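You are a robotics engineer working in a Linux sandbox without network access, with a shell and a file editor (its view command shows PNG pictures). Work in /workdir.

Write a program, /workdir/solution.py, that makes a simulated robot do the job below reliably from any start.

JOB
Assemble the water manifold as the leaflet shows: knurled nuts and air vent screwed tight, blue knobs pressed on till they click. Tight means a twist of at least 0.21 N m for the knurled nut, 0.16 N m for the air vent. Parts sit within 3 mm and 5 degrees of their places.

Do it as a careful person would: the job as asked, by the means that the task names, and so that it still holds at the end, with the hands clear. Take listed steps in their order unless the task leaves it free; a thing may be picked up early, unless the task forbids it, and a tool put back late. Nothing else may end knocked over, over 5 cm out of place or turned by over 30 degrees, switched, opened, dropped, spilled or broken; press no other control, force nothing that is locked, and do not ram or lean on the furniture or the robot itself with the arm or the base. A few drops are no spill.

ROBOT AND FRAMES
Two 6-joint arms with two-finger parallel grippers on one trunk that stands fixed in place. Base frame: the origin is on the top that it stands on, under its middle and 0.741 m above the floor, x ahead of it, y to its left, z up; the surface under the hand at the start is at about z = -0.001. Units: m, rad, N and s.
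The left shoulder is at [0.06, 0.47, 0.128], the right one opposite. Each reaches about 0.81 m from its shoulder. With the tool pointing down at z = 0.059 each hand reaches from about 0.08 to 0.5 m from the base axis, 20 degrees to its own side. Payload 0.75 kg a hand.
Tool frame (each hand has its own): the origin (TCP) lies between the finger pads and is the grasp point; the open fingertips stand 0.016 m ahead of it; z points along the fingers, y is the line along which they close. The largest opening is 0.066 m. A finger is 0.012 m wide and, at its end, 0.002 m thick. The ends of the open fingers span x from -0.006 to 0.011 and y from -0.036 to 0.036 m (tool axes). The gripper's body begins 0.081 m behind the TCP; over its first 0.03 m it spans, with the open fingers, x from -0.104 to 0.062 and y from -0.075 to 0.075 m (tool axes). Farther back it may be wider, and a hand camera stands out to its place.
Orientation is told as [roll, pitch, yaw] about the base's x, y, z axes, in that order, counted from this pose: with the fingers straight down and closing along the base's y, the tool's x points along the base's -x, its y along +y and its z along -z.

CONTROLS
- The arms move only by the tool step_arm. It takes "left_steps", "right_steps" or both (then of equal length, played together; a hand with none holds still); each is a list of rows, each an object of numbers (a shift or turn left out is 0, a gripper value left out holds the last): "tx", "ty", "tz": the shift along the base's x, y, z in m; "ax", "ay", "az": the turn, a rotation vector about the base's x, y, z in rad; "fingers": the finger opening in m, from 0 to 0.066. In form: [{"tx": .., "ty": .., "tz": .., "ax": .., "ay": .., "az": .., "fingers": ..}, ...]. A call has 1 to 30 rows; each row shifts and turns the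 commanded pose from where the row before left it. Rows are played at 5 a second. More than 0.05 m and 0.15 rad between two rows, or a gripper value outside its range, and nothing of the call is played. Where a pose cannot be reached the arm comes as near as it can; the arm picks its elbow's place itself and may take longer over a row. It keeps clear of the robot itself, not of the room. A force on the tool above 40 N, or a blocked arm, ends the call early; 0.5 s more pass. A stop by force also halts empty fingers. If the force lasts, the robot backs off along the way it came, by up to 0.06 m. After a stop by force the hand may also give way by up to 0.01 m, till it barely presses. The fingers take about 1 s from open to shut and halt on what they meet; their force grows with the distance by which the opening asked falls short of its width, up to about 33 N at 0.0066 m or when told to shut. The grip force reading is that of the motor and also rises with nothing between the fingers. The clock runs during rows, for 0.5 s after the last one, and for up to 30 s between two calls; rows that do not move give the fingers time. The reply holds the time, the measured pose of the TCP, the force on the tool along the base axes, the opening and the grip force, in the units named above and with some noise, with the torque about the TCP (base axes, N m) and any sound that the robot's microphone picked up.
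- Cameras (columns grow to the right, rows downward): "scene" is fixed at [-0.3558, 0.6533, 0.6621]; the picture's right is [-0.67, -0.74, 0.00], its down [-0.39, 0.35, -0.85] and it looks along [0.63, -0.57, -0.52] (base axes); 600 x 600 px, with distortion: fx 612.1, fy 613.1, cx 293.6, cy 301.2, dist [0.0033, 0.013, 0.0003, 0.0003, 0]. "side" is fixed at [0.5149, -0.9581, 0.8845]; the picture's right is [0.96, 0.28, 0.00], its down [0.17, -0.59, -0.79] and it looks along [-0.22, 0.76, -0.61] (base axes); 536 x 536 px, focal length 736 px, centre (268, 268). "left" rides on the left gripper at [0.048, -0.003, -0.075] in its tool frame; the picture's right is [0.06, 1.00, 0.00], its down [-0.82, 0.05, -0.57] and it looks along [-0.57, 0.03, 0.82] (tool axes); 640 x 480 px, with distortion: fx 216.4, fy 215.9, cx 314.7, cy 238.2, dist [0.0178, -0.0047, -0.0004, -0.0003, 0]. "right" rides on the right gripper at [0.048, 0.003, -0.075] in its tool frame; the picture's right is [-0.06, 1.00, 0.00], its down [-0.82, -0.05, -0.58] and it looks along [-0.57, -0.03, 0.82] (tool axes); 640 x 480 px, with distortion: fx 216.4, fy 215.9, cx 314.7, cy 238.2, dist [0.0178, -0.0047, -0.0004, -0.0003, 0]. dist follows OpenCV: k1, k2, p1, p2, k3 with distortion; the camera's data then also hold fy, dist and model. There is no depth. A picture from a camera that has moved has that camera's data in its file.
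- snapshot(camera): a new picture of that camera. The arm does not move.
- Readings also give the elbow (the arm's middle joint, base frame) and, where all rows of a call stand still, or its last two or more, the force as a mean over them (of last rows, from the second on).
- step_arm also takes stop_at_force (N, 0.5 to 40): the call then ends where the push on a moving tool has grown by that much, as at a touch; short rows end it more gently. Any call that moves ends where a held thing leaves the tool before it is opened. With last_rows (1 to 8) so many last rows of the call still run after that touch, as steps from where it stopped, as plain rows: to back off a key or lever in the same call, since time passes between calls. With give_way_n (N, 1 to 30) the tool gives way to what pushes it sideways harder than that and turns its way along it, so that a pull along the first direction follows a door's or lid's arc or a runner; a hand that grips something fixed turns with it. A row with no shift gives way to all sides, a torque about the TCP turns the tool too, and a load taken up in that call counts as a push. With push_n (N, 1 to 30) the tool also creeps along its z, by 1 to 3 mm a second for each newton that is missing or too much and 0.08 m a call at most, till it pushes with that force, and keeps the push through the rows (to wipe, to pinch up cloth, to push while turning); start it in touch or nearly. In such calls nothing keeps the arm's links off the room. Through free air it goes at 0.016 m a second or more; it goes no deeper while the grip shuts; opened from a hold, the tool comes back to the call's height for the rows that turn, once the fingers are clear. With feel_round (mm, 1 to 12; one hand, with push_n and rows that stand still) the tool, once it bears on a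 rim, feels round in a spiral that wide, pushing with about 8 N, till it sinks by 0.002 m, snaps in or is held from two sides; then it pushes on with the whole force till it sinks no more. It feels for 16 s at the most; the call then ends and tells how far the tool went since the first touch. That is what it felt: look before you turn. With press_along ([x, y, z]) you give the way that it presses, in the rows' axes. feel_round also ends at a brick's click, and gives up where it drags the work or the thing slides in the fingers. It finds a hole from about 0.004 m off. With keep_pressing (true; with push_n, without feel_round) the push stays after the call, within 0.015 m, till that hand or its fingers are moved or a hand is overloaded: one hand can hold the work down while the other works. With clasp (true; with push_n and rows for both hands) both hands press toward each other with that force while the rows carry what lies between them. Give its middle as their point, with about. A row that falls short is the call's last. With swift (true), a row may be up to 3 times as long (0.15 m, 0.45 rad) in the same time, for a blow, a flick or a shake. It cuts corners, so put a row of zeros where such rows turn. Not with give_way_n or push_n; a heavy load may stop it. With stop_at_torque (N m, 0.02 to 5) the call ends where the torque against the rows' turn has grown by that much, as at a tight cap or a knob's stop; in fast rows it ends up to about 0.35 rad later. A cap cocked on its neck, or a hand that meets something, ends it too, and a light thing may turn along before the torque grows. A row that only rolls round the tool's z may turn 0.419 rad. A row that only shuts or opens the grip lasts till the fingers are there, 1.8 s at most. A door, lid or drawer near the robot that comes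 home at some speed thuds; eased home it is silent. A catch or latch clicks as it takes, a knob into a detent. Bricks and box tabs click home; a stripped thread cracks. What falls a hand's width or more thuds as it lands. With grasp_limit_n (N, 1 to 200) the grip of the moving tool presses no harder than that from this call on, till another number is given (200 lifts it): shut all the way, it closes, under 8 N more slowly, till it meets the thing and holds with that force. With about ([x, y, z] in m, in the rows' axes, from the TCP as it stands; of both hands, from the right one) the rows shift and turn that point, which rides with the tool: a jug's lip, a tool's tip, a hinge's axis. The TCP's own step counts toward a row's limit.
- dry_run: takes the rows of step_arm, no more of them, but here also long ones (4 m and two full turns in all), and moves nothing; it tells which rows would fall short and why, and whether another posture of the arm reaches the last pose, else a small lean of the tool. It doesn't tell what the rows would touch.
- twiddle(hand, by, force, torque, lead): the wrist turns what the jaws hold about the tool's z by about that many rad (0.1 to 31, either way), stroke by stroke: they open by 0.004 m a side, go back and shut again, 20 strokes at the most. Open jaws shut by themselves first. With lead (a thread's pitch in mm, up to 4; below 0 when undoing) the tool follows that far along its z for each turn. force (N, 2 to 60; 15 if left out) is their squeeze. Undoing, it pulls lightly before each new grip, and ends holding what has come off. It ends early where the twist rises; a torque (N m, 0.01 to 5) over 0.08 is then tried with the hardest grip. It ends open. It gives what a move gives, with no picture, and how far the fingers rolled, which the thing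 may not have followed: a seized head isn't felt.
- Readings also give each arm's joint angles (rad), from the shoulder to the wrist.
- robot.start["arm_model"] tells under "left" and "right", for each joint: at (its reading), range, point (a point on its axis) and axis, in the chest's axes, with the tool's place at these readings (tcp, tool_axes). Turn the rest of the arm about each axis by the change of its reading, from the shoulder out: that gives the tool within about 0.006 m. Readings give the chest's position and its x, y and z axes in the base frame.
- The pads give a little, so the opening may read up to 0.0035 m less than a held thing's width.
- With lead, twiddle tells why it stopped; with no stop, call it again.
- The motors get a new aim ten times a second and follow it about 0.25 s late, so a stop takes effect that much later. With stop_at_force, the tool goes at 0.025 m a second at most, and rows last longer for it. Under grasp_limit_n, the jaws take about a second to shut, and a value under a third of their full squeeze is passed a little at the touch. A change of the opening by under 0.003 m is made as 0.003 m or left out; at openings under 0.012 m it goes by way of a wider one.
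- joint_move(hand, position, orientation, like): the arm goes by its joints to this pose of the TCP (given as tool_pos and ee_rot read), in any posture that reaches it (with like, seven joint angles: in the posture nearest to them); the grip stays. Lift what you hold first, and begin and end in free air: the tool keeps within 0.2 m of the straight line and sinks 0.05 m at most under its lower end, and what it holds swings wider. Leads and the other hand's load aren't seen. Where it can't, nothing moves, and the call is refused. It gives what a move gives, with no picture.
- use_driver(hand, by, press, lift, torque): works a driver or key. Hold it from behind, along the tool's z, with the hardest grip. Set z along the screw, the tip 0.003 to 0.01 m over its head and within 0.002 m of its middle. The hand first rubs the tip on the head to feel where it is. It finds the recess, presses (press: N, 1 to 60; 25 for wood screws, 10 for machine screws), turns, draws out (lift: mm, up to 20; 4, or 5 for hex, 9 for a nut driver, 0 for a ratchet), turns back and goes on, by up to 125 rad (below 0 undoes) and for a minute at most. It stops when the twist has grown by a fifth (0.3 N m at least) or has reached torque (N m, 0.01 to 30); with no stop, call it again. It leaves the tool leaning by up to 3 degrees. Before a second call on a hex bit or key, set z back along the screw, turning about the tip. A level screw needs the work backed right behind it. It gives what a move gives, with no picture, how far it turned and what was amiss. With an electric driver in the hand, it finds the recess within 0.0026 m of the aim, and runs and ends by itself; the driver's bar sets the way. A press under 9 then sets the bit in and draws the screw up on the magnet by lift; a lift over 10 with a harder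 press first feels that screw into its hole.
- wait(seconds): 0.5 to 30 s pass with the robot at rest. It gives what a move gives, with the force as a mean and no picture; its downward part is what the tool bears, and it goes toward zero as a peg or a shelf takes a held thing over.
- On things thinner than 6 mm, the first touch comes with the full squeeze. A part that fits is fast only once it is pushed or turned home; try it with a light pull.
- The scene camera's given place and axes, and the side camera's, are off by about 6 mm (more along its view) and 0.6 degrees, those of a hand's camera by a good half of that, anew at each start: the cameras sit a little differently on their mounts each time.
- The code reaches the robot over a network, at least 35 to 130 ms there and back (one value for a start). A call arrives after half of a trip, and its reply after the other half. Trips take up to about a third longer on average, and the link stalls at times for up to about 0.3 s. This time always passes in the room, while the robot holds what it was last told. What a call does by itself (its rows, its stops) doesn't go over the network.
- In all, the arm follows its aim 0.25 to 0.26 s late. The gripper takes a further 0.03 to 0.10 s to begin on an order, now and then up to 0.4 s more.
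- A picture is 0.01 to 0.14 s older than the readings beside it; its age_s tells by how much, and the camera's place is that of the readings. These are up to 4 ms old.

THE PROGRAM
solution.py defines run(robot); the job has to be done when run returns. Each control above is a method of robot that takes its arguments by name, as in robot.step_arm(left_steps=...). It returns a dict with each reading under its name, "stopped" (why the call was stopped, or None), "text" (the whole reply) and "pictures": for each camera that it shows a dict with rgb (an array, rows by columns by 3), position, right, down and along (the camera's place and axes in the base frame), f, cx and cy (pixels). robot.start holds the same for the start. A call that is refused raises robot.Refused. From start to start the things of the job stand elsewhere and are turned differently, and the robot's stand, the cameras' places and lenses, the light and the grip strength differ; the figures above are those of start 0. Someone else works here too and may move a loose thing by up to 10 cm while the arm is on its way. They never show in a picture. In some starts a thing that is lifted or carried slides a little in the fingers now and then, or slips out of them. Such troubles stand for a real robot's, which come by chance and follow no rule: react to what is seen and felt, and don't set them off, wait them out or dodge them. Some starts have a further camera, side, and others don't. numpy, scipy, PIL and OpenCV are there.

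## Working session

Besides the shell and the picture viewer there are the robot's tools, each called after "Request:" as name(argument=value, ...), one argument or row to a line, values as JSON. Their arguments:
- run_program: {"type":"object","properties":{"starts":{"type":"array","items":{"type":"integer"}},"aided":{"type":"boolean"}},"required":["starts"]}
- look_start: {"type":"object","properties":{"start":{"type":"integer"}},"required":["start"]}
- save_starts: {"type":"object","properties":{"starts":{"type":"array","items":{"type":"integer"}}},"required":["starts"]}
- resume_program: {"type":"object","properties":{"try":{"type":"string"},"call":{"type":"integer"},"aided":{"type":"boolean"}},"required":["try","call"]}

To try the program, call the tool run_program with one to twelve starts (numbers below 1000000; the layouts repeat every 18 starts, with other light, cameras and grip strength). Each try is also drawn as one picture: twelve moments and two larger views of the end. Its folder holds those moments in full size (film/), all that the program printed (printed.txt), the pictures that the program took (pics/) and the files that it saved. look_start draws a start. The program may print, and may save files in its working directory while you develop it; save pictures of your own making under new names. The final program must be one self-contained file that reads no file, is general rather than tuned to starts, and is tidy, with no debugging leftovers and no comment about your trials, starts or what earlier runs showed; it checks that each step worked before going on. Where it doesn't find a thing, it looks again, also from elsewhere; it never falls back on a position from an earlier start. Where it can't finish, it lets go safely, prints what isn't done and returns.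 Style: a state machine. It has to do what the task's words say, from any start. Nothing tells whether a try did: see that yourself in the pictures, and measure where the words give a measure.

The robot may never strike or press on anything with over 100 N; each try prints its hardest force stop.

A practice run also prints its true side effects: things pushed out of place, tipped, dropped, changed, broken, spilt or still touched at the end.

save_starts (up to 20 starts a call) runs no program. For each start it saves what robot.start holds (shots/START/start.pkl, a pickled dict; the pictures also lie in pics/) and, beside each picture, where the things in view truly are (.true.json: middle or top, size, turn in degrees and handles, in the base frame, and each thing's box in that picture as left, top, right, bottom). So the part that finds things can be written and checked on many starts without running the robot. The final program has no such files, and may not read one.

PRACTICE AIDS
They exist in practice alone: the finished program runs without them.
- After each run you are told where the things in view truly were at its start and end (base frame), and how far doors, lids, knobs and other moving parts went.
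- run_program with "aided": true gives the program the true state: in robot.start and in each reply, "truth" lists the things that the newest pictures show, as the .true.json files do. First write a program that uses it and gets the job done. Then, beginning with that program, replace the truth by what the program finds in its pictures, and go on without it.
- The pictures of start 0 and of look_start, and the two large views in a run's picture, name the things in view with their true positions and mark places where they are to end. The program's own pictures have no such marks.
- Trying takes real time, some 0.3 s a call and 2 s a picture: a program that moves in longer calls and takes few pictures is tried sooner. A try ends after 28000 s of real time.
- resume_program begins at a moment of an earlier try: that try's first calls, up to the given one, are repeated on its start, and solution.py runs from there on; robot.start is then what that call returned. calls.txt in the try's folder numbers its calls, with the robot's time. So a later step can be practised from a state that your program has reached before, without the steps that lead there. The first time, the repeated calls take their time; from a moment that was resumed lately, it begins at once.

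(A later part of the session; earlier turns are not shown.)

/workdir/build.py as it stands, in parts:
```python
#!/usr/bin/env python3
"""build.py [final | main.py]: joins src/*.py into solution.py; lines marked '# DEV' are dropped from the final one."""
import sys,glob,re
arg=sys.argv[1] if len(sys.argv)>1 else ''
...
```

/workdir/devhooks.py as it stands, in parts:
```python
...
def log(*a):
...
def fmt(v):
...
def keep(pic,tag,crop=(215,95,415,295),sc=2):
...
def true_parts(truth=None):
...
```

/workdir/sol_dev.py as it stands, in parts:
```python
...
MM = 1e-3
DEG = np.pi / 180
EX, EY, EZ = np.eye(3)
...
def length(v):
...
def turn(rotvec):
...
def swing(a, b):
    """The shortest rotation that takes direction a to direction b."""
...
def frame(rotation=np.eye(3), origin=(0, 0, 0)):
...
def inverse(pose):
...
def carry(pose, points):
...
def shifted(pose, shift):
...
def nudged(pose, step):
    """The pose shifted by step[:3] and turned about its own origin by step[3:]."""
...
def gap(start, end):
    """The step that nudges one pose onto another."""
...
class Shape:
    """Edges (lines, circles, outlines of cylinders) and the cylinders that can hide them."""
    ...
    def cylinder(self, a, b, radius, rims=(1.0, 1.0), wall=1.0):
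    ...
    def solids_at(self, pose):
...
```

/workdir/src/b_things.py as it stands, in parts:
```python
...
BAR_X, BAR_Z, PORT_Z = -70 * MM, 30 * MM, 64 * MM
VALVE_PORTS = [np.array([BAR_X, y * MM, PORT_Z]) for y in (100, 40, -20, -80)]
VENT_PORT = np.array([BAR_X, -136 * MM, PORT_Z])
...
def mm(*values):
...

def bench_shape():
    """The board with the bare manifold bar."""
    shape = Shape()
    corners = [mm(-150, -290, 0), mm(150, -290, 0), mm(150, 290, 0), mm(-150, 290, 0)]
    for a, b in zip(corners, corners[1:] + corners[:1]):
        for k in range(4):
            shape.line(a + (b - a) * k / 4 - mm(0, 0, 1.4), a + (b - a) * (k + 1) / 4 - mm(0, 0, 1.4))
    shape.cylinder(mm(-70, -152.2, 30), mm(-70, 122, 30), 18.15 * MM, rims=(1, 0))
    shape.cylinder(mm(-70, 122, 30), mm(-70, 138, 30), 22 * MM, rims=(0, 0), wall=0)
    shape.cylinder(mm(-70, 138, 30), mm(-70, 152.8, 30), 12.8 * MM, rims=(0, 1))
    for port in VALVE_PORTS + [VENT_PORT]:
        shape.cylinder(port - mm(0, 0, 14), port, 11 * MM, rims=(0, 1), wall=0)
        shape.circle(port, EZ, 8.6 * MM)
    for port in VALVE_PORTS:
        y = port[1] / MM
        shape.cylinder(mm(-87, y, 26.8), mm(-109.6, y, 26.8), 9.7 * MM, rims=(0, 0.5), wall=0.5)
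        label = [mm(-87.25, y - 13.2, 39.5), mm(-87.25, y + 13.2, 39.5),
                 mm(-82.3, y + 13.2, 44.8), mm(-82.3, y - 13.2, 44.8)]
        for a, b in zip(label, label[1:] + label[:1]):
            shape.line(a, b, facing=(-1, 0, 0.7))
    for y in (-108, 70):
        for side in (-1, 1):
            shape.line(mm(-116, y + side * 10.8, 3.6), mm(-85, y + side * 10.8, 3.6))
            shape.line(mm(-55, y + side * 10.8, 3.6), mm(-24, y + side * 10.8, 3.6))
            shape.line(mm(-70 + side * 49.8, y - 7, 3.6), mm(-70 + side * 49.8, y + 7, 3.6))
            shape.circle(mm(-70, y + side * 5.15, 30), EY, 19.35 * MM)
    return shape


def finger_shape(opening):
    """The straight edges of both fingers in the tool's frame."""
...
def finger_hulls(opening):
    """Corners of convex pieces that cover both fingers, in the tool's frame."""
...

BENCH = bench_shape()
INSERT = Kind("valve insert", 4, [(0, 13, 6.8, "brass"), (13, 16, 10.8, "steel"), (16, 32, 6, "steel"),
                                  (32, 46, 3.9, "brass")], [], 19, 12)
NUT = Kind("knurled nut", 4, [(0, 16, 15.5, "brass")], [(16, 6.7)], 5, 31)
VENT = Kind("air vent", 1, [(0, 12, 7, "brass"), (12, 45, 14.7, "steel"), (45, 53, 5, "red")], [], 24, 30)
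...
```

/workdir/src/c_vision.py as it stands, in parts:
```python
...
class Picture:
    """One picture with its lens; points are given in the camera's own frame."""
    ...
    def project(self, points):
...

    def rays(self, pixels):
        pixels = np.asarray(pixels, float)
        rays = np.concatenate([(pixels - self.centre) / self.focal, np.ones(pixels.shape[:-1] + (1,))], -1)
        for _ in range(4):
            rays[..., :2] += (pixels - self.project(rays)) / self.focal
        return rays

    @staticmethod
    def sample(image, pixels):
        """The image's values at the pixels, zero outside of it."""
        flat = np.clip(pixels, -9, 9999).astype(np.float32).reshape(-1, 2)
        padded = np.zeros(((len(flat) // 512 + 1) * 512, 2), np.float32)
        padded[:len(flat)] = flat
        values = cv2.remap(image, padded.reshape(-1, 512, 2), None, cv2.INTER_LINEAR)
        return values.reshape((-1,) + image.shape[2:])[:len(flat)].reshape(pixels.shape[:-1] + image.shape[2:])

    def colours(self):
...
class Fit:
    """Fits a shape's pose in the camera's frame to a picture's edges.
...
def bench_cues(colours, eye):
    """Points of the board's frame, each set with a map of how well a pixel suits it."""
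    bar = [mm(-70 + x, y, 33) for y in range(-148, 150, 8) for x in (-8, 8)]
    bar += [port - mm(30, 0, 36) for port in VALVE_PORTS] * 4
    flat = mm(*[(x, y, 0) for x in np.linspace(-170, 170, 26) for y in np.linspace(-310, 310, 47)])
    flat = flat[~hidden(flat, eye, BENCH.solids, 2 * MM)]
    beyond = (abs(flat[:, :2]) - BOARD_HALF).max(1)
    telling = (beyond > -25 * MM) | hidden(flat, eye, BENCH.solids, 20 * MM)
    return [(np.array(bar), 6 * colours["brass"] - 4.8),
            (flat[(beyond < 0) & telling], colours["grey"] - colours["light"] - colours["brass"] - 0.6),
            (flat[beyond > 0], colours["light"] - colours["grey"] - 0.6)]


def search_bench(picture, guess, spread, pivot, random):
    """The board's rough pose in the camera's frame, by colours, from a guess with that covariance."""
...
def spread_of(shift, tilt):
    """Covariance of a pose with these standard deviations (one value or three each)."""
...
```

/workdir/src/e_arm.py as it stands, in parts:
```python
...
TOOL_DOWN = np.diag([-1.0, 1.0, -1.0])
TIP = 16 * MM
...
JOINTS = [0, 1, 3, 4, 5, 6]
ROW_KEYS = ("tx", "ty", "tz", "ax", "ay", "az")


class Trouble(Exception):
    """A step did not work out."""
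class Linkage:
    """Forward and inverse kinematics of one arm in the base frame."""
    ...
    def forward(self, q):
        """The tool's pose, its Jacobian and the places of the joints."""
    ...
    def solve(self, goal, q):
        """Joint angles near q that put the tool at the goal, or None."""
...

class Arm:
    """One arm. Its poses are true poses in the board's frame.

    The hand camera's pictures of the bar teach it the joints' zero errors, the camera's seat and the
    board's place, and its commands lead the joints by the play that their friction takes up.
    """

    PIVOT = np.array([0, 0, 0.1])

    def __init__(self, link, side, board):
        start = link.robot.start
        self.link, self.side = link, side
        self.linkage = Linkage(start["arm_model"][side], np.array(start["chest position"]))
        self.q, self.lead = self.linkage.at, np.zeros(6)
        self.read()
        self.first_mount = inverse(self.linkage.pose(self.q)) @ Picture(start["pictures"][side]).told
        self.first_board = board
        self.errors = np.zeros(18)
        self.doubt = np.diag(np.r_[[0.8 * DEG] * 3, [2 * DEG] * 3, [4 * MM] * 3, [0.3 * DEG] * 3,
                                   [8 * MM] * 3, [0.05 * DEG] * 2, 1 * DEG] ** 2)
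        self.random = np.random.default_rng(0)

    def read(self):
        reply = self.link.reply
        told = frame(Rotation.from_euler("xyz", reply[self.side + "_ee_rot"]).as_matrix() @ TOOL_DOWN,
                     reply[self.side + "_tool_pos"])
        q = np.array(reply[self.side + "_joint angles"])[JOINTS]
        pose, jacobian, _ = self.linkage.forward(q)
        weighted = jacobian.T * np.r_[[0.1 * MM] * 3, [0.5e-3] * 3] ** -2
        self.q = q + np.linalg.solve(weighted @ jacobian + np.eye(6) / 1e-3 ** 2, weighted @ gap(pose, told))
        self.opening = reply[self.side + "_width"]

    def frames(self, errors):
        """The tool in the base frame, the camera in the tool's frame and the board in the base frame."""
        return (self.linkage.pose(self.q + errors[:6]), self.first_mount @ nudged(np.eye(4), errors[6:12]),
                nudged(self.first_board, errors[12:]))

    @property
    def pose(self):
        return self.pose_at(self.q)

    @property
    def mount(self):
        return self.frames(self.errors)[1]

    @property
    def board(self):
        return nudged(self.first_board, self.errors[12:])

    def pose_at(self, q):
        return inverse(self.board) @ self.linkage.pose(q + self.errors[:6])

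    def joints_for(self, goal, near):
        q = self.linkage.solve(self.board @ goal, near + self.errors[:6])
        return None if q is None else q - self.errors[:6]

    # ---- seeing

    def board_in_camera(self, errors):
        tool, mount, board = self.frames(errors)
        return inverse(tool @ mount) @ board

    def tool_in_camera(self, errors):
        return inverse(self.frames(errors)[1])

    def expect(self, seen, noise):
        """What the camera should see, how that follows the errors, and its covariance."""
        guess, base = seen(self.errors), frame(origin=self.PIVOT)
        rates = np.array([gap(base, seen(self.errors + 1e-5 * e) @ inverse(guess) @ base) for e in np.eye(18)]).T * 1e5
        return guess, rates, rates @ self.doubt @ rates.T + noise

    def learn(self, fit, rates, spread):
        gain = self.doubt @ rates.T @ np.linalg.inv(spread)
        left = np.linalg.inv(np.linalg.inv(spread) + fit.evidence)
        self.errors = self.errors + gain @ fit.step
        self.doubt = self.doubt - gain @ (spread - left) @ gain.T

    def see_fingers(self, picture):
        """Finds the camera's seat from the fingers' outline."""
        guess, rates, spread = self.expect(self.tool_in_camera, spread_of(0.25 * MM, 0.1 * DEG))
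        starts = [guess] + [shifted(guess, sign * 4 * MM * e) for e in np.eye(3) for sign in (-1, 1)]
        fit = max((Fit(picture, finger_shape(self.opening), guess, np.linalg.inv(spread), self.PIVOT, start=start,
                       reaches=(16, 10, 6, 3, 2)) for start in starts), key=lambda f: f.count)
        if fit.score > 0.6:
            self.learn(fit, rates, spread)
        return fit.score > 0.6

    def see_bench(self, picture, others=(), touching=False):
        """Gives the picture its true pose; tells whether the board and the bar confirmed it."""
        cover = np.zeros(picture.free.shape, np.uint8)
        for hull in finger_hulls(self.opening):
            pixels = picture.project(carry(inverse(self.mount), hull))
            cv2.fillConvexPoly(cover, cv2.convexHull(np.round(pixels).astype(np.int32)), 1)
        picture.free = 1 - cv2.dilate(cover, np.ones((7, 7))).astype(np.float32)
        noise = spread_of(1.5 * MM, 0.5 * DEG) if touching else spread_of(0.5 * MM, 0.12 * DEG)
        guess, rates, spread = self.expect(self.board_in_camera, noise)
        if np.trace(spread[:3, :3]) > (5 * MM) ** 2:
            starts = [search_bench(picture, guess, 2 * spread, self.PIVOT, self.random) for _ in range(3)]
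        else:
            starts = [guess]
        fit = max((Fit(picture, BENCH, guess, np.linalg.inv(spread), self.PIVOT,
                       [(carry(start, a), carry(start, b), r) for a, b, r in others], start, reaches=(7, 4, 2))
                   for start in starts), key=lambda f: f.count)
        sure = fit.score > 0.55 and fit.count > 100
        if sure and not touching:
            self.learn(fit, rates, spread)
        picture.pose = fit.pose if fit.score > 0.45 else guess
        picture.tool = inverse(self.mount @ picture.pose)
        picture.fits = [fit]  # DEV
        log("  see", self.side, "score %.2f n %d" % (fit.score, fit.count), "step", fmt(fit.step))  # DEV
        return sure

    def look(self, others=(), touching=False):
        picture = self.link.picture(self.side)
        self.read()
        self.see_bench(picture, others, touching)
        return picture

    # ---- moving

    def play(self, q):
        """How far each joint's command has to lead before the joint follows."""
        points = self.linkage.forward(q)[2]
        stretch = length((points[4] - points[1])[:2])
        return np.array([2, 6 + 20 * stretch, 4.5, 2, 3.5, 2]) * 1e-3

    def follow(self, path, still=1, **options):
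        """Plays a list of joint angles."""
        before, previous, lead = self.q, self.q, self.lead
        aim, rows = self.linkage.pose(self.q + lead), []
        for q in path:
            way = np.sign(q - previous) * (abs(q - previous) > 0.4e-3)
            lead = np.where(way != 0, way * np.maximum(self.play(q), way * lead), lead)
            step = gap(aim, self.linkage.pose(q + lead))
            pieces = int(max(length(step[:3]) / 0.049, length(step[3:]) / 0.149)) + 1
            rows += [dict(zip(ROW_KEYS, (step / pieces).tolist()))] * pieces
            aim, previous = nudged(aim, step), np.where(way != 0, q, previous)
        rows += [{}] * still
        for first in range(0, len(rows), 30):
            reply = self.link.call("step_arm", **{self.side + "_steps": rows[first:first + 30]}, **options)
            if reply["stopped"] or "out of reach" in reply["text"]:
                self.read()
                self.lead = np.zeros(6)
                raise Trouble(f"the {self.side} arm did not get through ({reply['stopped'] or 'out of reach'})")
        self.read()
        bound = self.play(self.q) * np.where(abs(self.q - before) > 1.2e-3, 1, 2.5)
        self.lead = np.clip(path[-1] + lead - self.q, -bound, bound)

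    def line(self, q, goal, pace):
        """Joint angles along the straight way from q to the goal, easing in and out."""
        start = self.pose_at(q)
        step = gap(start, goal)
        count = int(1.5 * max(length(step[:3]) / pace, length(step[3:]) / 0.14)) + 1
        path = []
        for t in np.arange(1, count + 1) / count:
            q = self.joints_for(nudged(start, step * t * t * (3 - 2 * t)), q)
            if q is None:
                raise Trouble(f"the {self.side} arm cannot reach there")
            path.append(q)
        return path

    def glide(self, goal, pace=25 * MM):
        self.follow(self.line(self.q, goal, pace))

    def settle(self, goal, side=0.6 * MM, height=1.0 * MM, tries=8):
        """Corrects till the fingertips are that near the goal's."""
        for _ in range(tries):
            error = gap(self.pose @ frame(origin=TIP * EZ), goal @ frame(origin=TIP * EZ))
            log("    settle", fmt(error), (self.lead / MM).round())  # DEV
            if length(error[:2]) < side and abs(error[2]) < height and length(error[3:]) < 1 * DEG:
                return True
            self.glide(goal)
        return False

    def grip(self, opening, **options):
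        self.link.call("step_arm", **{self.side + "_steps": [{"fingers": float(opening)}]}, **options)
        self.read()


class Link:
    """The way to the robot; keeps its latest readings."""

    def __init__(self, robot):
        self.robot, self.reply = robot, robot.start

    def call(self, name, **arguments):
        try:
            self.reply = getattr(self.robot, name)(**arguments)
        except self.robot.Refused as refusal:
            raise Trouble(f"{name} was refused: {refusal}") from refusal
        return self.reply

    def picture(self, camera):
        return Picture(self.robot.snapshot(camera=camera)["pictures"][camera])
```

```bash
cd /workdir && python3 - <<'E'
s=open('src/b_things.py').read()
old=s[s.index("def bench_shape"):s.index("    shape.cylinder(mm(-70, -152.2")]
s=s.replace(old,'''def board_shape():
    shape = Shape()
    corners = [mm(-150, -290, -1.4), mm(150, -290, -1.4), mm(150, 290, -1.4), mm(-150, 290, -1.4)]
    for a, b in zip(corners, corners[1:] + corners[:1]):
        for k in range(4):
            shape.line(a + (b - a) * k / 4, a + (b - a) * (k + 1) / 4)
    return shape


def bar_shape():
    """The bare manifold bar where it nominally stands."""
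    shape = Shape()
''').replace("BENCH = bench_shape()","BOARD, BAR = board_shape(), bar_shape()")
open('src/b_things.py','w').write(s)
s=open('src/c_vision.py').read().replace("BENCH.solids","BAR.solids"); open('src/c_vision.py','w').write(s)
s=open('src/e_arm.py').read()
s=s[:s.index("class Arm:")]+'''class Arm:
    """One arm. Its poses are true poses in the board's frame.

    The hand camera's pictures teach it the joints' zero errors, the camera's seat and the places of the
    board and the bar, and its commands lead the joints by the play that their friction takes up.
    """

    PIVOT = np.array([0, 0, 0.1])

    def __init__(self, link, side, board):
        start = link.robot.start
        self.link, self.side = link, side
        self.linkage = Linkage(start["arm_model"][side], np.array(start["chest position"]))
        self.lead, self.aimed_axis = np.zeros(6), -EZ
        self.read()
        self.first_mount = inverse(self.linkage.pose(self.q)) @ Picture(start["pictures"][side]).told
        self.first_board = board
        self.errors = np.zeros(21)
        self.doubt = np.diag(np.r_[[0.8 * DEG] * 3, [2 * DEG] * 3, [4 * MM] * 3, [0.3 * DEG] * 3,
                                   [8 * MM] * 3, [0.05 * DEG] * 2, 1 * DEG, 1 * MM, 1 * MM, 0.3 * DEG] ** 2)
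        self.random = np.random.default_rng(0)

    def read(self):
        reply = self.link.reply
        told = frame(Rotation.from_euler("xyz", reply[self.side + "_ee_rot"]).as_matrix() @ TOOL_DOWN,
                     reply[self.side + "_tool_pos"])
        q = np.array(reply[self.side + "_joint angles"])[JOINTS]
        pose, jacobian, _ = self.linkage.forward(q)
        weighted = jacobian.T * np.r_[[0.1 * MM] * 3, [0.5e-3] * 3] ** -2
        self.q = q + np.linalg.solve(weighted @ jacobian + np.eye(6) / 1e-3 ** 2, weighted @ gap(pose, told))
        self.opening = reply[self.side + "_width"]
        self.twist = -float(np.dot(reply[self.side + "_wrist_torque"], pose[:3, 2]))
        self.roll_sign = np.sign(np.dot(jacobian[3:, 5], pose[:3, 2]))

    def mount_with(self, errors):
        """The camera in the tool's frame."""
        return self.first_mount @ nudged(np.eye(4), errors[6:12])

    def board_with(self, errors):
        """The board in the base frame."""
        return nudged(self.first_board, errors[12:18])

    @staticmethod
    def bar_with(errors):
        """How the bar has moved from its nominal place on the board."""
        return frame(turn(errors[20] * EZ), [BAR_X + errors[18], errors[19], 0]) @ frame(origin=-BAR_X * EX)

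    mount = property(lambda self: self.mount_with(self.errors))
    board = property(lambda self: self.board_with(self.errors))
    bar = property(lambda self: self.bar_with(self.errors))
    pose = property(lambda self: self.pose_at(self.q))

    def pose_at(self, q):
        return inverse(self.board) @ self.linkage.pose(q + self.errors[:6])

    def joints_for(self, goal, near):
        q = self.linkage.solve(self.board @ goal, near + self.errors[:6])
        return None if q is None else q - self.errors[:6]

    # ---- seeing

    def tool_in_camera(self, errors):
        return inverse(self.mount_with(errors))

    def board_in_camera(self, errors):
        return self.tool_in_camera(errors) @ inverse(self.linkage.pose(self.q + errors[:6])) @ self.board_with(errors)

    def bar_in_camera(self, errors):
        return self.board_in_camera(errors) @ self.bar_with(errors)

    def expect(self, seen, noise):
        """What the camera should see, how that follows the errors, and its covariance."""
        guess, base = seen(self.errors), frame(origin=self.PIVOT)
        rates = np.array([gap(base, seen(self.errors + 1e-5 * e) @ inverse(guess) @ base) for e in np.eye(21)]).T * 1e5
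        return guess, rates, rates @ self.doubt @ rates.T + noise

    def learn(self, fit, rates, spread):
        gain = self.doubt @ rates.T @ np.linalg.inv(spread)
        left = np.linalg.inv(np.linalg.inv(spread) + fit.evidence)
        self.errors = self.errors + gain @ fit.step
        self.doubt = self.doubt - gain @ (spread - left) @ gain.T

    def doubt_bar(self, shift):
        self.doubt[18:, 18:] += np.diag([shift, shift, shift / 0.15]) ** 2

    def see_fingers(self, picture):
        """Finds the camera's seat from the fingers' outline."""
        guess, rates, spread = self.expect(self.tool_in_camera, spread_of(0.25 * MM, 0.1 * DEG))
        starts = [guess] + [shifted(guess, sign * 4 * MM * e) for e in np.eye(3) for sign in (-1, 1)]
        fit = max((Fit(picture, finger_shape(self.opening), guess, np.linalg.inv(spread), self.PIVOT, start=start,
                       reaches=(16, 10, 6, 3, 2)) for start in starts), key=lambda f: f.count)
        if fit.score > 0.6:
            self.learn(fit, rates, spread)
        return fit.score > 0.6

    def see(self, picture, shape, seen, others):
        """Fits the board or the bar to the picture and learns from it; the fit, or None if it is poor."""
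        guess, rates, spread = self.expect(seen, spread_of(0.5 * MM, 0.12 * DEG))
        starts = [guess]
        if np.trace(spread[:3, :3]) > (5 * MM) ** 2:
            if shape is BOARD:
                return None
            starts += [search_bench(picture, guess, 2 * spread, self.PIVOT, self.random) for _ in range(3)]
        fit = max((Fit(picture, shape, guess, np.linalg.inv(spread), self.PIVOT,
                       [(carry(start, a), carry(start, b), r) for a, b, r in others], start, reaches=(7, 4, 2))
                   for start in starts), key=lambda f: f.count)
        picture.fits.append(fit)  # DEV
        log("  see", self.side, "bar" if shape is BAR else "board", "%.2f n %d" % (fit.score, fit.count), fmt(fit.step))  # DEV
        if fit.score < 0.5 or fit.count < 40:
            return None
        self.learn(fit, rates, spread)
        return fit

    def look(self, others=()):
        """A picture that knows its pose, and the bar's place if it shows the bar."""
        picture = self.link.picture(self.side)
        picture.fits = []  # DEV
        self.read()
        picture.cover([carry(inverse(self.mount), hull) for hull in finger_hulls(self.opening)])
        fit = self.see(picture, BAR, self.bar_in_camera, others)
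        self.see(picture, BOARD, self.board_in_camera, list(others) + BAR.solids)
        picture.camera = self.pose @ self.mount
        picture.bar = fit and picture.camera @ fit.pose
        return picture

    # ---- moving

    def command(self, rows, **options):
        """Plays rows of shifts and turns; tells why they were cut short, or None."""
        for first in range(0, len(rows), 30):
            steps = [dict(zip(ROW_KEYS, row.tolist())) for row in rows[first:first + 30]]
            reply = self.link.call("step_arm", **{self.side + "_steps": steps}, **options)
            self.read()
            if reply["stopped"] or "out of reach" in reply["text"]:
                self.lead, self.aimed_axis = np.zeros(6), self.linkage.pose(self.q)[:3, 2]
                return reply["stopped"] or "out of reach"
            for row in rows[first:first + 30]:
                self.aimed_axis = turn(row[3:]) @ self.aimed_axis
        return None

    def play(self, q):
        """How far each joint's command has to lead before the joint follows."""
        points = self.linkage.forward(q)[2]
        stretch = length((points[4] - points[1])[:2])
        return np.array([2, 6 + 24 * stretch, 5, 2, 3.5, 2]) * 1e-3

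    def follow(self, path):
        """Plays a list of joint angles."""
        before, previous, lead = self.q, self.q, self.lead
        aim, rows = self.linkage.pose(self.q + lead), []
        for q in path:
            way = np.sign(q - previous) * (abs(q - previous) > 0.7e-3)
            lead = np.where(way != 0, way * np.maximum(self.play(q), way * lead), lead)
            step = gap(aim, self.linkage.pose(q + lead))
            pieces = int(max(length(step[:3]) / 0.049, length(step[3:]) / 0.149)) + 1
            rows += [step / pieces] * pieces
            aim, previous = nudged(aim, step), np.where(way != 0, q, previous)
        stopped = self.command(rows + [STILL])
        if stopped:
            raise Trouble(f"the {self.side} arm did not get through ({stopped})")
        bound = self.play(self.q) * np.where(abs(self.q - before) > 1.2e-3, 1, 2.5)
        self.lead = np.clip(path[-1] + lead - self.q, -bound, bound)

    def line(self, q, goal, pace):
        """Joint angles along the straight way from q to the goal, easing in and out."""
        start = self.pose_at(q)
        step = gap(start, goal)
        count = int(1.5 * max(length(step[:3]) / pace, length(step[3:]) / 0.14)) + 1
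        path = []
        for t in np.arange(1, count + 1) / count:
            q = self.joints_for(nudged(start, step * t * t * (3 - 2 * t)), q)
            if q is None:
                raise Trouble(f"the {self.side} arm cannot reach there")
            path.append(q)
        return path

    def glide(self, goal, pace=25 * MM):
        self.follow(self.line(self.q, goal, pace))

    def settle(self, goal, side=0.6 * MM, height=2 * MM, tries=6):
        """Corrects till the fingertips are that near the goal's; the wrist alone takes up small errors."""
        tip = frame(origin=TIP * EZ)
        for _ in range(tries):
            error = gap(self.pose @ tip, goal @ tip)
            log("    settle", fmt(error), (self.lead / MM).round())  # DEV
            if abs(error[2]) > height or length(error[3:]) > 1.3 * DEG or length(error[:2]) > 3 * MM:
                self.glide(goal)
            elif length(error[:2]) > side:
                weights = np.array([1, 1, 0.3, 0.02, 0.02, 0.02])
                rates = np.array([gap(self.pose @ tip, self.pose_at(self.q + 1e-4 * e) @ tip) for e in np.eye(6)[3:]])
                change = np.linalg.lstsq((rates * weights).T * 1e4, error * weights, rcond=None)[0]
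                self.follow([self.q + np.r_[0, 0, 0, change]])
            else:
                return True
        return False

    def roll(self, by, pace=0.4, **options):
        """Turns the last joint alone."""
        count = int(abs(by) / pace) + 1
        return self.command([np.r_[0, 0, 0, self.aimed_axis * by / count]] * count + [STILL], **options)

    def grip(self, opening, force=200):
        self.link.call("step_arm", **{self.side + "_steps": [{"fingers": float(opening)}]}, grasp_limit_n=force)
        self.read()


'''+s[s.index("class Link:"):]
s=s.replace('''ROW_KEYS = ("tx", "ty", "tz", "ax", "ay", "az")
''','''ROW_KEYS = ("tx", "ty", "tz", "ax", "ay", "az")
STILL = np.zeros(6)
''')
open('src/e_arm.py','w').write(s)
s=open('src/c_vision.py').read()
s=s.replace('''    @staticmethod
    def sample''','''    def cover(self, hulls):
        """Leaves out the pixels that these convex bodies hide."""
        covered = np.zeros(self.free.shape, np.uint8)
        for hull in hulls:
            cv2.fillConvexPoly(covered, cv2.convexHull(np.round(self.project(hull)).astype(np.int32)), 1)
        self.free = self.free * (1 - cv2.dilate(covered, np.ones((7, 7))))

    @staticmethod
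    def sample''')
open('src/c_vision.py','w').write(s)
E
cat > exp/m4.py <<'E'
MAXCALLS=330; MAXSECS=1000
def down(yaw=0,pitch=0): return turn(EZ*yaw*DEG)@turn(EY*pitch*DEG)@TOOL_DOWN
def run(robot):
    link=Link(robot); B,parts=true_parts(robot.start['truth']); arms={h:Arm(link,h,B) for h in('left','right')}
    vent=[p for p in parts if p[0]==VENT.name and not p[2]]
    a=arms['right' if vent else 'left']; sg=-1 if vent else 1; h=a.side; nominal=VENT_PORT if vent else VALVE_PORTS[0]
    rnd=np.random.default_rng(int(abs(B[0,3]*1e4+B[1,3]*1e5))); light=float(rnd.choice([6,9,12])); log('light',light)
    for hh,s in (('left',1),('right',-1)): arms[hh].glide(frame(down(),[-.03,s*.3,.2]),.045)
    a.see_fingers(link.picture(h))
    for y,z,yaw,p in ((.12,.2,0,15),(.1,.15,-sg*60,0)): a.glide(frame(down(yaw,p),[-.04,sg*y,z]),.045); a.look()
    def say(tag,extra=''): r=link.reply; log(tag,fmt(a.pose[:3,3]),'w%.1f'%(a.opening/MM),r[h+'_contact_force'],'T%.2f'%a.twist,'t%d'%r['time'],extra)
    def status(tag,kind):
        pic=link.picture(h); keep(pic,tag); T=true_parts()[1]
        c=min([p for p in T if p[0]==kind.name] or [('',EZ,0,0)],key=lambda p:length(p[1]-nominal)); b=[p for p in T if p[0]=='manifold bar'][0]
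        say('*'+tag,'part %s %s bar %s'%(fmt(c[1]),c[2:],fmt(b[1])))
    def push(n,rows=6,**kw): a.command([STILL]*rows,push_n=n,**kw); say('push%d'%n,kw)
    def roll(by,pace=.4,**kw):
        q=a.q; s=a.roll(by,pace,**kw); say('roll %.2f'%by,((a.q-q)*1e3).round().astype(int)); return s
    def bring(kind,dx,over,touch):
        c=min([p[1] for p in parts if p[0]==kind.name and not p[2] and abs(p[1][0])<.13 and abs(p[1][1])<.27],key=lambda c:length(c-[.03,sg*.2,0]))
        g=frame(down(),[c[0]+dx,c[1],kind.grip_height+TIP])
        a.glide(shifted(g,.12*EZ),.045); a.grip(kind.grip_width+.018); a.glide(shifted(g,.05*EZ)); pic=a.look(); V=inverse(pic.camera)
        c=min([p[1] for p in true_parts()[1] if p[0]==kind.name],key=lambda p:length(p-c))
        P=frame(origin=[c[0],c[1],0]); R=np.kron(np.eye(2),V[:3,:3]); inf=R@np.linalg.inv(spread_of(mm(3,3,.2),.2*DEG))@R.T
        P=pic.camera@Fit(pic,kind.shape,V@P,inf,carry(V,c),spacing=2).pose
        g[:2,3]=P[:2,3]+[dx,0]; a.glide(shifted(g,.025*EZ),.02); a.glide(shifted(g,.006*EZ),.012); a.glide(g); a.settle(g); a.grip(0); held=inverse(a.pose)@P; held[1,3]=0
        a.glide(shifted(g,.12*EZ)); a.glide(frame(origin=nominal+.06*EZ)@inverse(held),.04); a.glide(frame(origin=nominal+(over+.006)*EZ)@inverse(held))
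        pic=a.look(kind.shape.solids_at(a.pose@held)); port=carry(pic.bar,nominal); t=rnd.uniform(0,7); off=np.array([np.cos(t),np.sin(t),0])*.0012
        g=frame(origin=port+off+over*EZ)@inverse(held); a.glide(g); a.settle(g)
        a.glide(shifted(g,(touch-over)*EZ),.006); status('near',kind); return port,held
    def leave(kind): a.grip(kind.grip_width+.012); say('open'); a.glide(shifted(a.pose,.07*EZ)); status('left',kind); a.roll((.9-a.q[5])*a.roll_sign)
    def screw(kind,port,held):
        a.grip(0,light)
        for stroke in range(8):
            z=a.pose[2,3]; s=roll(2.7-a.q[5]*a.roll_sign,.3,stop_at_torque=.12,push_n=2); status('stroke',kind)
            if s: break
            g=a.pose; a.grip(kind.grip_width+.01); say('opened'); roll(-2.7-a.q[5]*a.roll_sign)
            R=a.pose[:3,:3]; a.settle(frame(swing(R[:,2],-EZ)@R,[*port[:2],g[2,3]]),.001,tries=3); a.grip(0,light)
        a.grip(0)
        for T in (.15,.15,.15,.15):
            roll(.15,.01,stop_at_torque=T); status('tight',kind)
        for k in range(12):
            roll(.012)
            if k%4==3: status('more',kind)
            if a.twist>.75: break
    if vent:
        port,held=bring(VENT,0,.004,0); push(4); push(4,feel_round=3); status('in',VENT); screw(VENT,port,held); leave(VENT); return
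    port,held=bring(INSERT,.002,.004,-.001); push(4); push(24,feel_round=3); status('in',INSERT); push(1); leave(INSERT)
    port,held=bring(NUT,0,.037,.012); push(3,10); push(3,feel_round=2); status('in',NUT); screw(NUT,port,held); leave(NUT)
E
python3 build.py exp/m4.py
```

```text
791 lines
```

Request:
run_program(
  starts=[0,1,4,5,16],
  aided=true,
)

```text
start 0: the program ran to its end; ended at 159 s after 120 calls; force stops 0; side effects: none; picture: runs/012_start0/film.png
truly, at the start (base frame, m): valve insert middle [0.127, 0.173, 0.03], turned 109.0 degrees; valve insert middle [0.133, 0.231, 0.03], turned 121.0 degrees; valve insert middle [0.221, 0.234, 0.03], turned 24.0 degrees; valve insert middle [0.36, 0.173, 0.03], turned -142.0 degrees; knurled nut middle [0.322, 0.239, 0.015], turned -83.0 degrees; valve knob middle [0.177, -0.259, 0.017], turned -93.0 degrees; knurled nut middle [0.377, 0.039, 0.015], turned -35.0 degrees; valve knob middle [0.252, -0.263, 0.017], turned -93.0 degrees; knurled nut middle [0.41, 0.2, 0.015], turned 103.0 degrees; valve knob middle [0.294, 0.051, 0.017], turned 16.0 degrees; knurled nut middle [0.385, -0.047, 0.015], turned 39.0 degrees; valve knob middle [0.322, -0.029, 0.017], turned 38.0 degrees; air vent middle [0.089, -0.209, 0.018], turned -160.0 degrees; water manifold board middle [0.265, -0.019, 0.007], turned -93.0 degrees; manifold bar middle [0.195, -0.016, 0.039], turned -93.0 degrees; water manifold leaflet middle [0.576, 0.218, 0.132], turned -94.0 degrees
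truly, at the end (base frame, m): valve insert middle [0.127, 0.173, 0.03], turned 109.0 degrees; valve insert middle [0.133, 0.231, 0.03], turned 120.0 degrees; valve insert middle [0.221, 0.234, 0.03], turned 24.0 degrees; valve insert middle [0.203, 0.084, 0.08], turned -148.0 degrees; knurled nut middle [0.203, 0.084, 0.071], turned -86.0 degrees; valve knob middle [0.177, -0.259, 0.017], turned -93.0 degrees; knurled nut middle [0.377, 0.039, 0.015], turned -35.0 degrees; valve knob middle [0.252, -0.263, 0.017], turned -93.0 degrees; knurled nut middle [0.41, 0.2, 0.015], turned 103.0 degrees; valve knob middle [0.294, 0.051, 0.017], turned 16.0 degrees; knurled nut middle [0.385, -0.047, 0.015], turned 39.0 degrees; valve knob middle [0.322, -0.029, 0.017], turned 38.0 degrees; air vent middle [0.089, -0.209, 0.018], turned -160.0 degrees; manifold bar middle [0.196, -0.017, 0.039], turned -94.0 degrees; water manifold board middle [0.265, -0.019, 0.007], turned -93.0 degrees; folded teal t-shirt middle [0.49, -0.49, 0.034], turned 88.0 degrees

start 1: the program crashed; ended at 51 s after 37 calls; force stops 0; side effects: none; picture: runs/012_start1/film.png
truly, at the start (base frame, m): valve insert middle [0.161, 0.254, 0.021], turned -98.0 degrees; valve insert middle [0.185, 0.199, 0.021], turned -172.0 degrees; valve insert middle [0.22, 0.245, 0.021], turned -98.0 degrees; valve insert middle [0.246, 0.172, 0.021], turned 170.0 degrees; knurled nut middle [0.111, 0.23, 0.007], turned 86.0 degrees; valve knob middle [0.1, -0.23, 0.008], turned 173.0 degrees; knurled nut middle [0.368, -0.026, 0.007], turned 148.0 degrees; valve knob middle [0.035, -0.218, 0.007], turned -128.0 degrees; knurled nut middle [0.4, 0.216, 0.007], turned 69.0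 degrees; valve knob middle [0.261, -0.109, 0.008], turned 89.0 degrees; knurled nut middle [0.382, 0.085, 0.007], turned -74.0 degrees; valve knob middle [0.248, -0.001, 0.008], turned 147.0 degrees; air vent middle [0.193, -0.177, 0.014], turned 129.0 degrees; water manifold leaflet middle [0.563, 0.139, 0.123], turned -99.0 degrees; teal t-shirt middle [0.48, -0.228, 0.022], its own corners (two of the hem, then the upper outer ends) [[0.559, -0.235, -0.008], [0.486, -0.232, -0.008], [0.446, -0.123, -0.008], [0.523, -0.312, -0.008]], the middle of its top edge [0.4, -0.193, -0.004], 20% lying open; water manifold board middle [0.222, -0.013, -0.001], turned -98.0 degrees
truly, at the end (base frame, m): valve insert middle [0.161, 0.254, 0.021], turned -98.0 degrees; valve insert middle [0.185, 0.199, 0.021], turned -172.0 degrees; valve insert middle [0.22, 0.245, 0.021], turned -98.0 degrees; valve insert middle [0.167, 0.096, 0.072], turned 169.0 degrees; knurled nut middle [0.111, 0.23, 0.007], turned 86.0 degrees; valve knob middle [0.1, -0.23, 0.008], turned 173.0 degrees; knurled nut middle [0.368, -0.026, 0.007], turned 148.0 degrees; valve knob middle [0.035, -0.218, 0.007], turned -128.0 degrees; knurled nut middle [0.4, 0.216, 0.007], turned 69.0 degrees; valve knob middle [0.261, -0.109, 0.008], turned 89.0 degrees; knurled nut middle [0.382, 0.085, 0.007], turned -74.0 degrees; valve knob middle [0.248, -0.001, 0.008], turned 147.0 degrees; air vent middle [0.193, -0.177, 0.014], turned 129.0 degrees; manifold bar middle [0.153, -0.004, 0.031], turned -98.0 degrees; water manifold board middle [0.222, -0.013, -0.001], turned -98.0 degrees; folded teal t-shirt middle [0.402, -0.503, 0.026], turned 82.0 degrees
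Traceback (most recent call last):
  File "solution.py", line 791, in run
    LOGF=open("dev.txt","w",buffering=1); RB=Logged(robot); _run(RB)
                                                            ~~~~^^^^
  File "solution.py", line 785, in run
    port,held=bring(NUT,0,.037,.012); push(3,10); push(3,feel_round=2); status('in',NUT); screw(NUT,port,held); leave(NUT)
              ~~~~~^^^^^^^^^^^^^^^^^
  File "solution.py", line 756, in bring
    c=min([p[1] for p in parts if p[0]==kind.name and not p[2] and abs(p[1][0])<.13 and abs(p[1][1])<.27],key=lambda c:length(c-[.03,sg*.2,0]))
ValueError: min() iterable argument is empty

start 4: the program ran to its end; ended at 172 s after 129 calls; force stops 0; side effects: none; picture: runs/012_start4/film.png
truly, at the start (base frame, m): valve insert middle [0.104, 0.095, 0.018], turned 1.0 degrees; valve insert middle [0.139, 0.183, 0.026], turned -140.0 degrees; valve insert middle [0.231, 0.214, 0.026], turned -11.0 degrees; valve insert middle [0.381, 0.09, 0.026], turned -46.0 degrees; knurled nut middle [0.31, 0.205, 0.011], turned 19.0 degrees; valve knob middle [0.374, -0.258, 0.012], turned -8.0 degrees; knurled nut middle [0.434, 0.045, 0.008], turned -158.0 degrees; valve knob middle [0.158, -0.255, 0.011], turned -117.0 degrees; knurled nut middle [0.358, 0.218, 0.011], turned -82.0 degrees; valve knob middle [0.446, -0.193, 0.012], turned -135.0 degrees; knurled nut middle [0.384, -0.026, 0.011], turned 122.0 degrees; valve knob middle [0.319, 0.101, 0.012], turned 135.0 degrees; air vent middle [0.295, -0.266, 0.018], turned 164.0 degrees; manifold bar middle [0.217, -0.05, 0.035], turned -82.0 degrees; water manifold board middle [0.287, -0.039, 0.003], turned -82.0 degrees; water manifold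 leaflet middle [0.566, 0.24, 0.127], turned -84.0 degrees
truly, at the end (base frame, m): valve insert middle [0.104, 0.095, 0.018], turned 1.0 degrees; valve insert middle [0.139, 0.183, 0.026], turned -139.0 degrees; valve insert middle [0.205, 0.049, 0.076], turned -9.0 degrees; valve insert middle [0.381, 0.089, 0.026], turned -46.0 degrees; knurled nut middle [0.205, 0.049, 0.067], turned -67.0 degrees; valve knob middle [0.374, -0.258, 0.012], turned -8.0 degrees; knurled nut middle [0.434, 0.045, 0.008], turned -157.0 degrees; valve knob middle [0.158, -0.255, 0.011], turned -117.0 degrees; knurled nut middle [0.358, 0.217, 0.011], turned -82.0 degrees; valve knob middle [0.446, -0.194, 0.012], turned -135.0 degrees; knurled nut middle [0.384, -0.026, 0.011], turned 122.0 degrees; valve knob middle [0.319, 0.101, 0.012], turned 135.0 degrees; air vent middle [0.292, -0.266, 0.018], turned 169.0 degrees; manifold bar middle [0.218, -0.051, 0.035], turned -83.0 degrees; water manifold board middle [0.287, -0.04, 0.003], turned -82.0 degrees; folded teal t-shirt middle [0.596, -0.46, 0.03], turned 98.0 degrees

start 5: the program ran to its end; ended at 128 s after 96 calls; force stops 0; side effects: none; picture: runs/012_start5/film.png
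truly, at the start (base frame, m): valve insert middle [0.18, 0.317, 0.015], turned 38.0 degrees; valve insert middle [0.209, 0.257, 0.023], turned 122.0 degrees; valve insert middle [0.302, 0.319, 0.023], turned -90.0 degrees; valve insert middle [0.371, 0.126, 0.023], turned -132.0 degrees; knurled nut middle [0.392, 0.301, 0.008], turned 17.0 degrees; valve knob middle [0.259, -0.142, 0.01], turned 71.0 degrees; knurled nut middle [0.466, 0.184, 0.008], turned 36.0 degrees; valve knob middle [0.34, -0.181, 0.01], turned -90.0 degrees; knurled nut middle [0.506, 0.069, 0.004], turned -9.0 degrees; valve knob middle [0.361, 0.025, 0.01], turned -75.0 degrees; knurled nut middle [0.476, -0.087, 0.008], turned 52.0 degrees; valve knob middle [0.44, 0.085, 0.01], turned 93.0 degrees; air vent middle [0.425, -0.182, 0.027], turned -90.0 degrees; manifold bar middle [0.271, 0.063, 0.032], turned -90.0 degrees; water manifold board middle [0.341, 0.064, 0.0], turned -90.0 degrees; water manifold leaflet middle [0.651, 0.312, 0.125], turned -94.0 degrees
truly, at the end (base frame, m): valve insert middle [0.18, 0.317, 0.015], turned 38.0 degrees; valve insert middle [0.209, 0.258, 0.023], turned 122.0 degrees; valve insert middle [0.303, 0.319, 0.023], turned -90.0 degrees; valve insert middle [0.371, 0.127, 0.023], turned -132.0 degrees; knurled nut middle [0.393, 0.302, 0.008], turned 17.0 degrees; valve knob middle [0.26, -0.142, 0.01], turned 71.0 degrees; knurled nut middle [0.466, 0.184, 0.008], turned 36.0 degrees; valve knob middle [0.34, -0.181, 0.01], turned -90.0 degrees; knurled nut middle [0.506, 0.069, 0.004], turned -9.0 degrees; valve knob middle [0.361, 0.025, 0.01], turned -75.0 degrees; knurled nut middle [0.476, -0.087, 0.008], turned 52.0 degrees; valve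 knob middle [0.441, 0.085, 0.01], turned 93.0 degrees; air vent middle [0.271, -0.072, 0.079], turned -83.0 degrees; manifold bar middle [0.272, 0.063, 0.032], turned -90.0 degrees; water manifold board middle [0.341, 0.064, 0.0], turned -90.0 degrees; water manifold leaflet middle [0.651, 0.312, 0.125], turned -94.0 degrees

start 16: the program ran to its end; ended at 131 s after 94 calls; force stops 0; side effects: none; picture: runs/012_start16/film.png
truly, at the start (base frame, m): valve insert middle [0.086, 0.236, 0.026], turned -76.0 degrees; valve insert middle [0.124, 0.172, 0.026], turned -132.0 degrees; valve insert middle [0.063, 0.182, 0.026], turned -38.0 degrees; valve insert middle [0.357, 0.224, 0.018], turned 157.0 degrees; knurled nut middle [0.195, 0.266, 0.011], turned 147.0 degrees; valve knob middle [0.231, -0.21, 0.012], turned 91.0 degrees; knurled nut middle [0.268, 0.103, 0.011], turned -73.0 degrees; valve knob middle [0.306, -0.225, 0.012], turned -76.0 degrees; knurled nut middle [0.312, 0.286, 0.011], turned -55.0 degrees; valve knob middle [0.341, 0.115, 0.012], turned 155.0 degrees; knurled nut middle [0.318, 0.029, 0.011], turned -13.0 degrees; valve knob middle [0.358, -0.038, 0.012], turned 22.0 degrees; air vent middle [0.388, -0.204, 0.029], turned -76.0 degrees; water manifold leaflet middle [0.497, 0.246, 0.128], turned -77.0 degrees; manifold bar middle [0.178, -0.005, 0.035], turned -76.0 degrees; water manifold board middle [0.246, 0.013, 0.003], turned -76.0 degrees
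truly, at the end (base frame, m): valve insert middle [0.086, 0.236, 0.026], turned -76.0 degrees; valve insert middle [0.124, 0.172, 0.026], turned -132.0 degrees; valve insert middle [0.063, 0.182, 0.026], turned -38.0 degrees; valve insert middle [0.357, 0.224, 0.018], turned 157.0 degrees; knurled nut middle [0.195, 0.266, 0.011], turned 147.0 degrees; valve knob middle [0.231, -0.209, 0.012], turned 91.0 degrees; knurled nut middle [0.268, 0.103, 0.011], turned -73.0 degrees; valve knob middle [0.306, -0.224, 0.012], turned -76.0 degrees; knurled nut middle [0.312, 0.286, 0.011], turned -55.0 degrees; valve knob middle [0.341, 0.116, 0.012], turned 155.0 degrees; knurled nut middle [0.318, 0.029, 0.011], turned -13.0 degrees; valve knob middle [0.358, -0.038, 0.012], turned 22.0 degrees; air vent middle [0.211, -0.136, 0.082], turned -70.0 degrees; manifold bar middle [0.178, -0.005, 0.035], turned -76.0 degrees; water manifold board middle [0.246, 0.013, 0.003], turned -76.0 degrees; water manifold leaflet middle [0.497, 0.246, 0.128], turned -77.0 degrees
```

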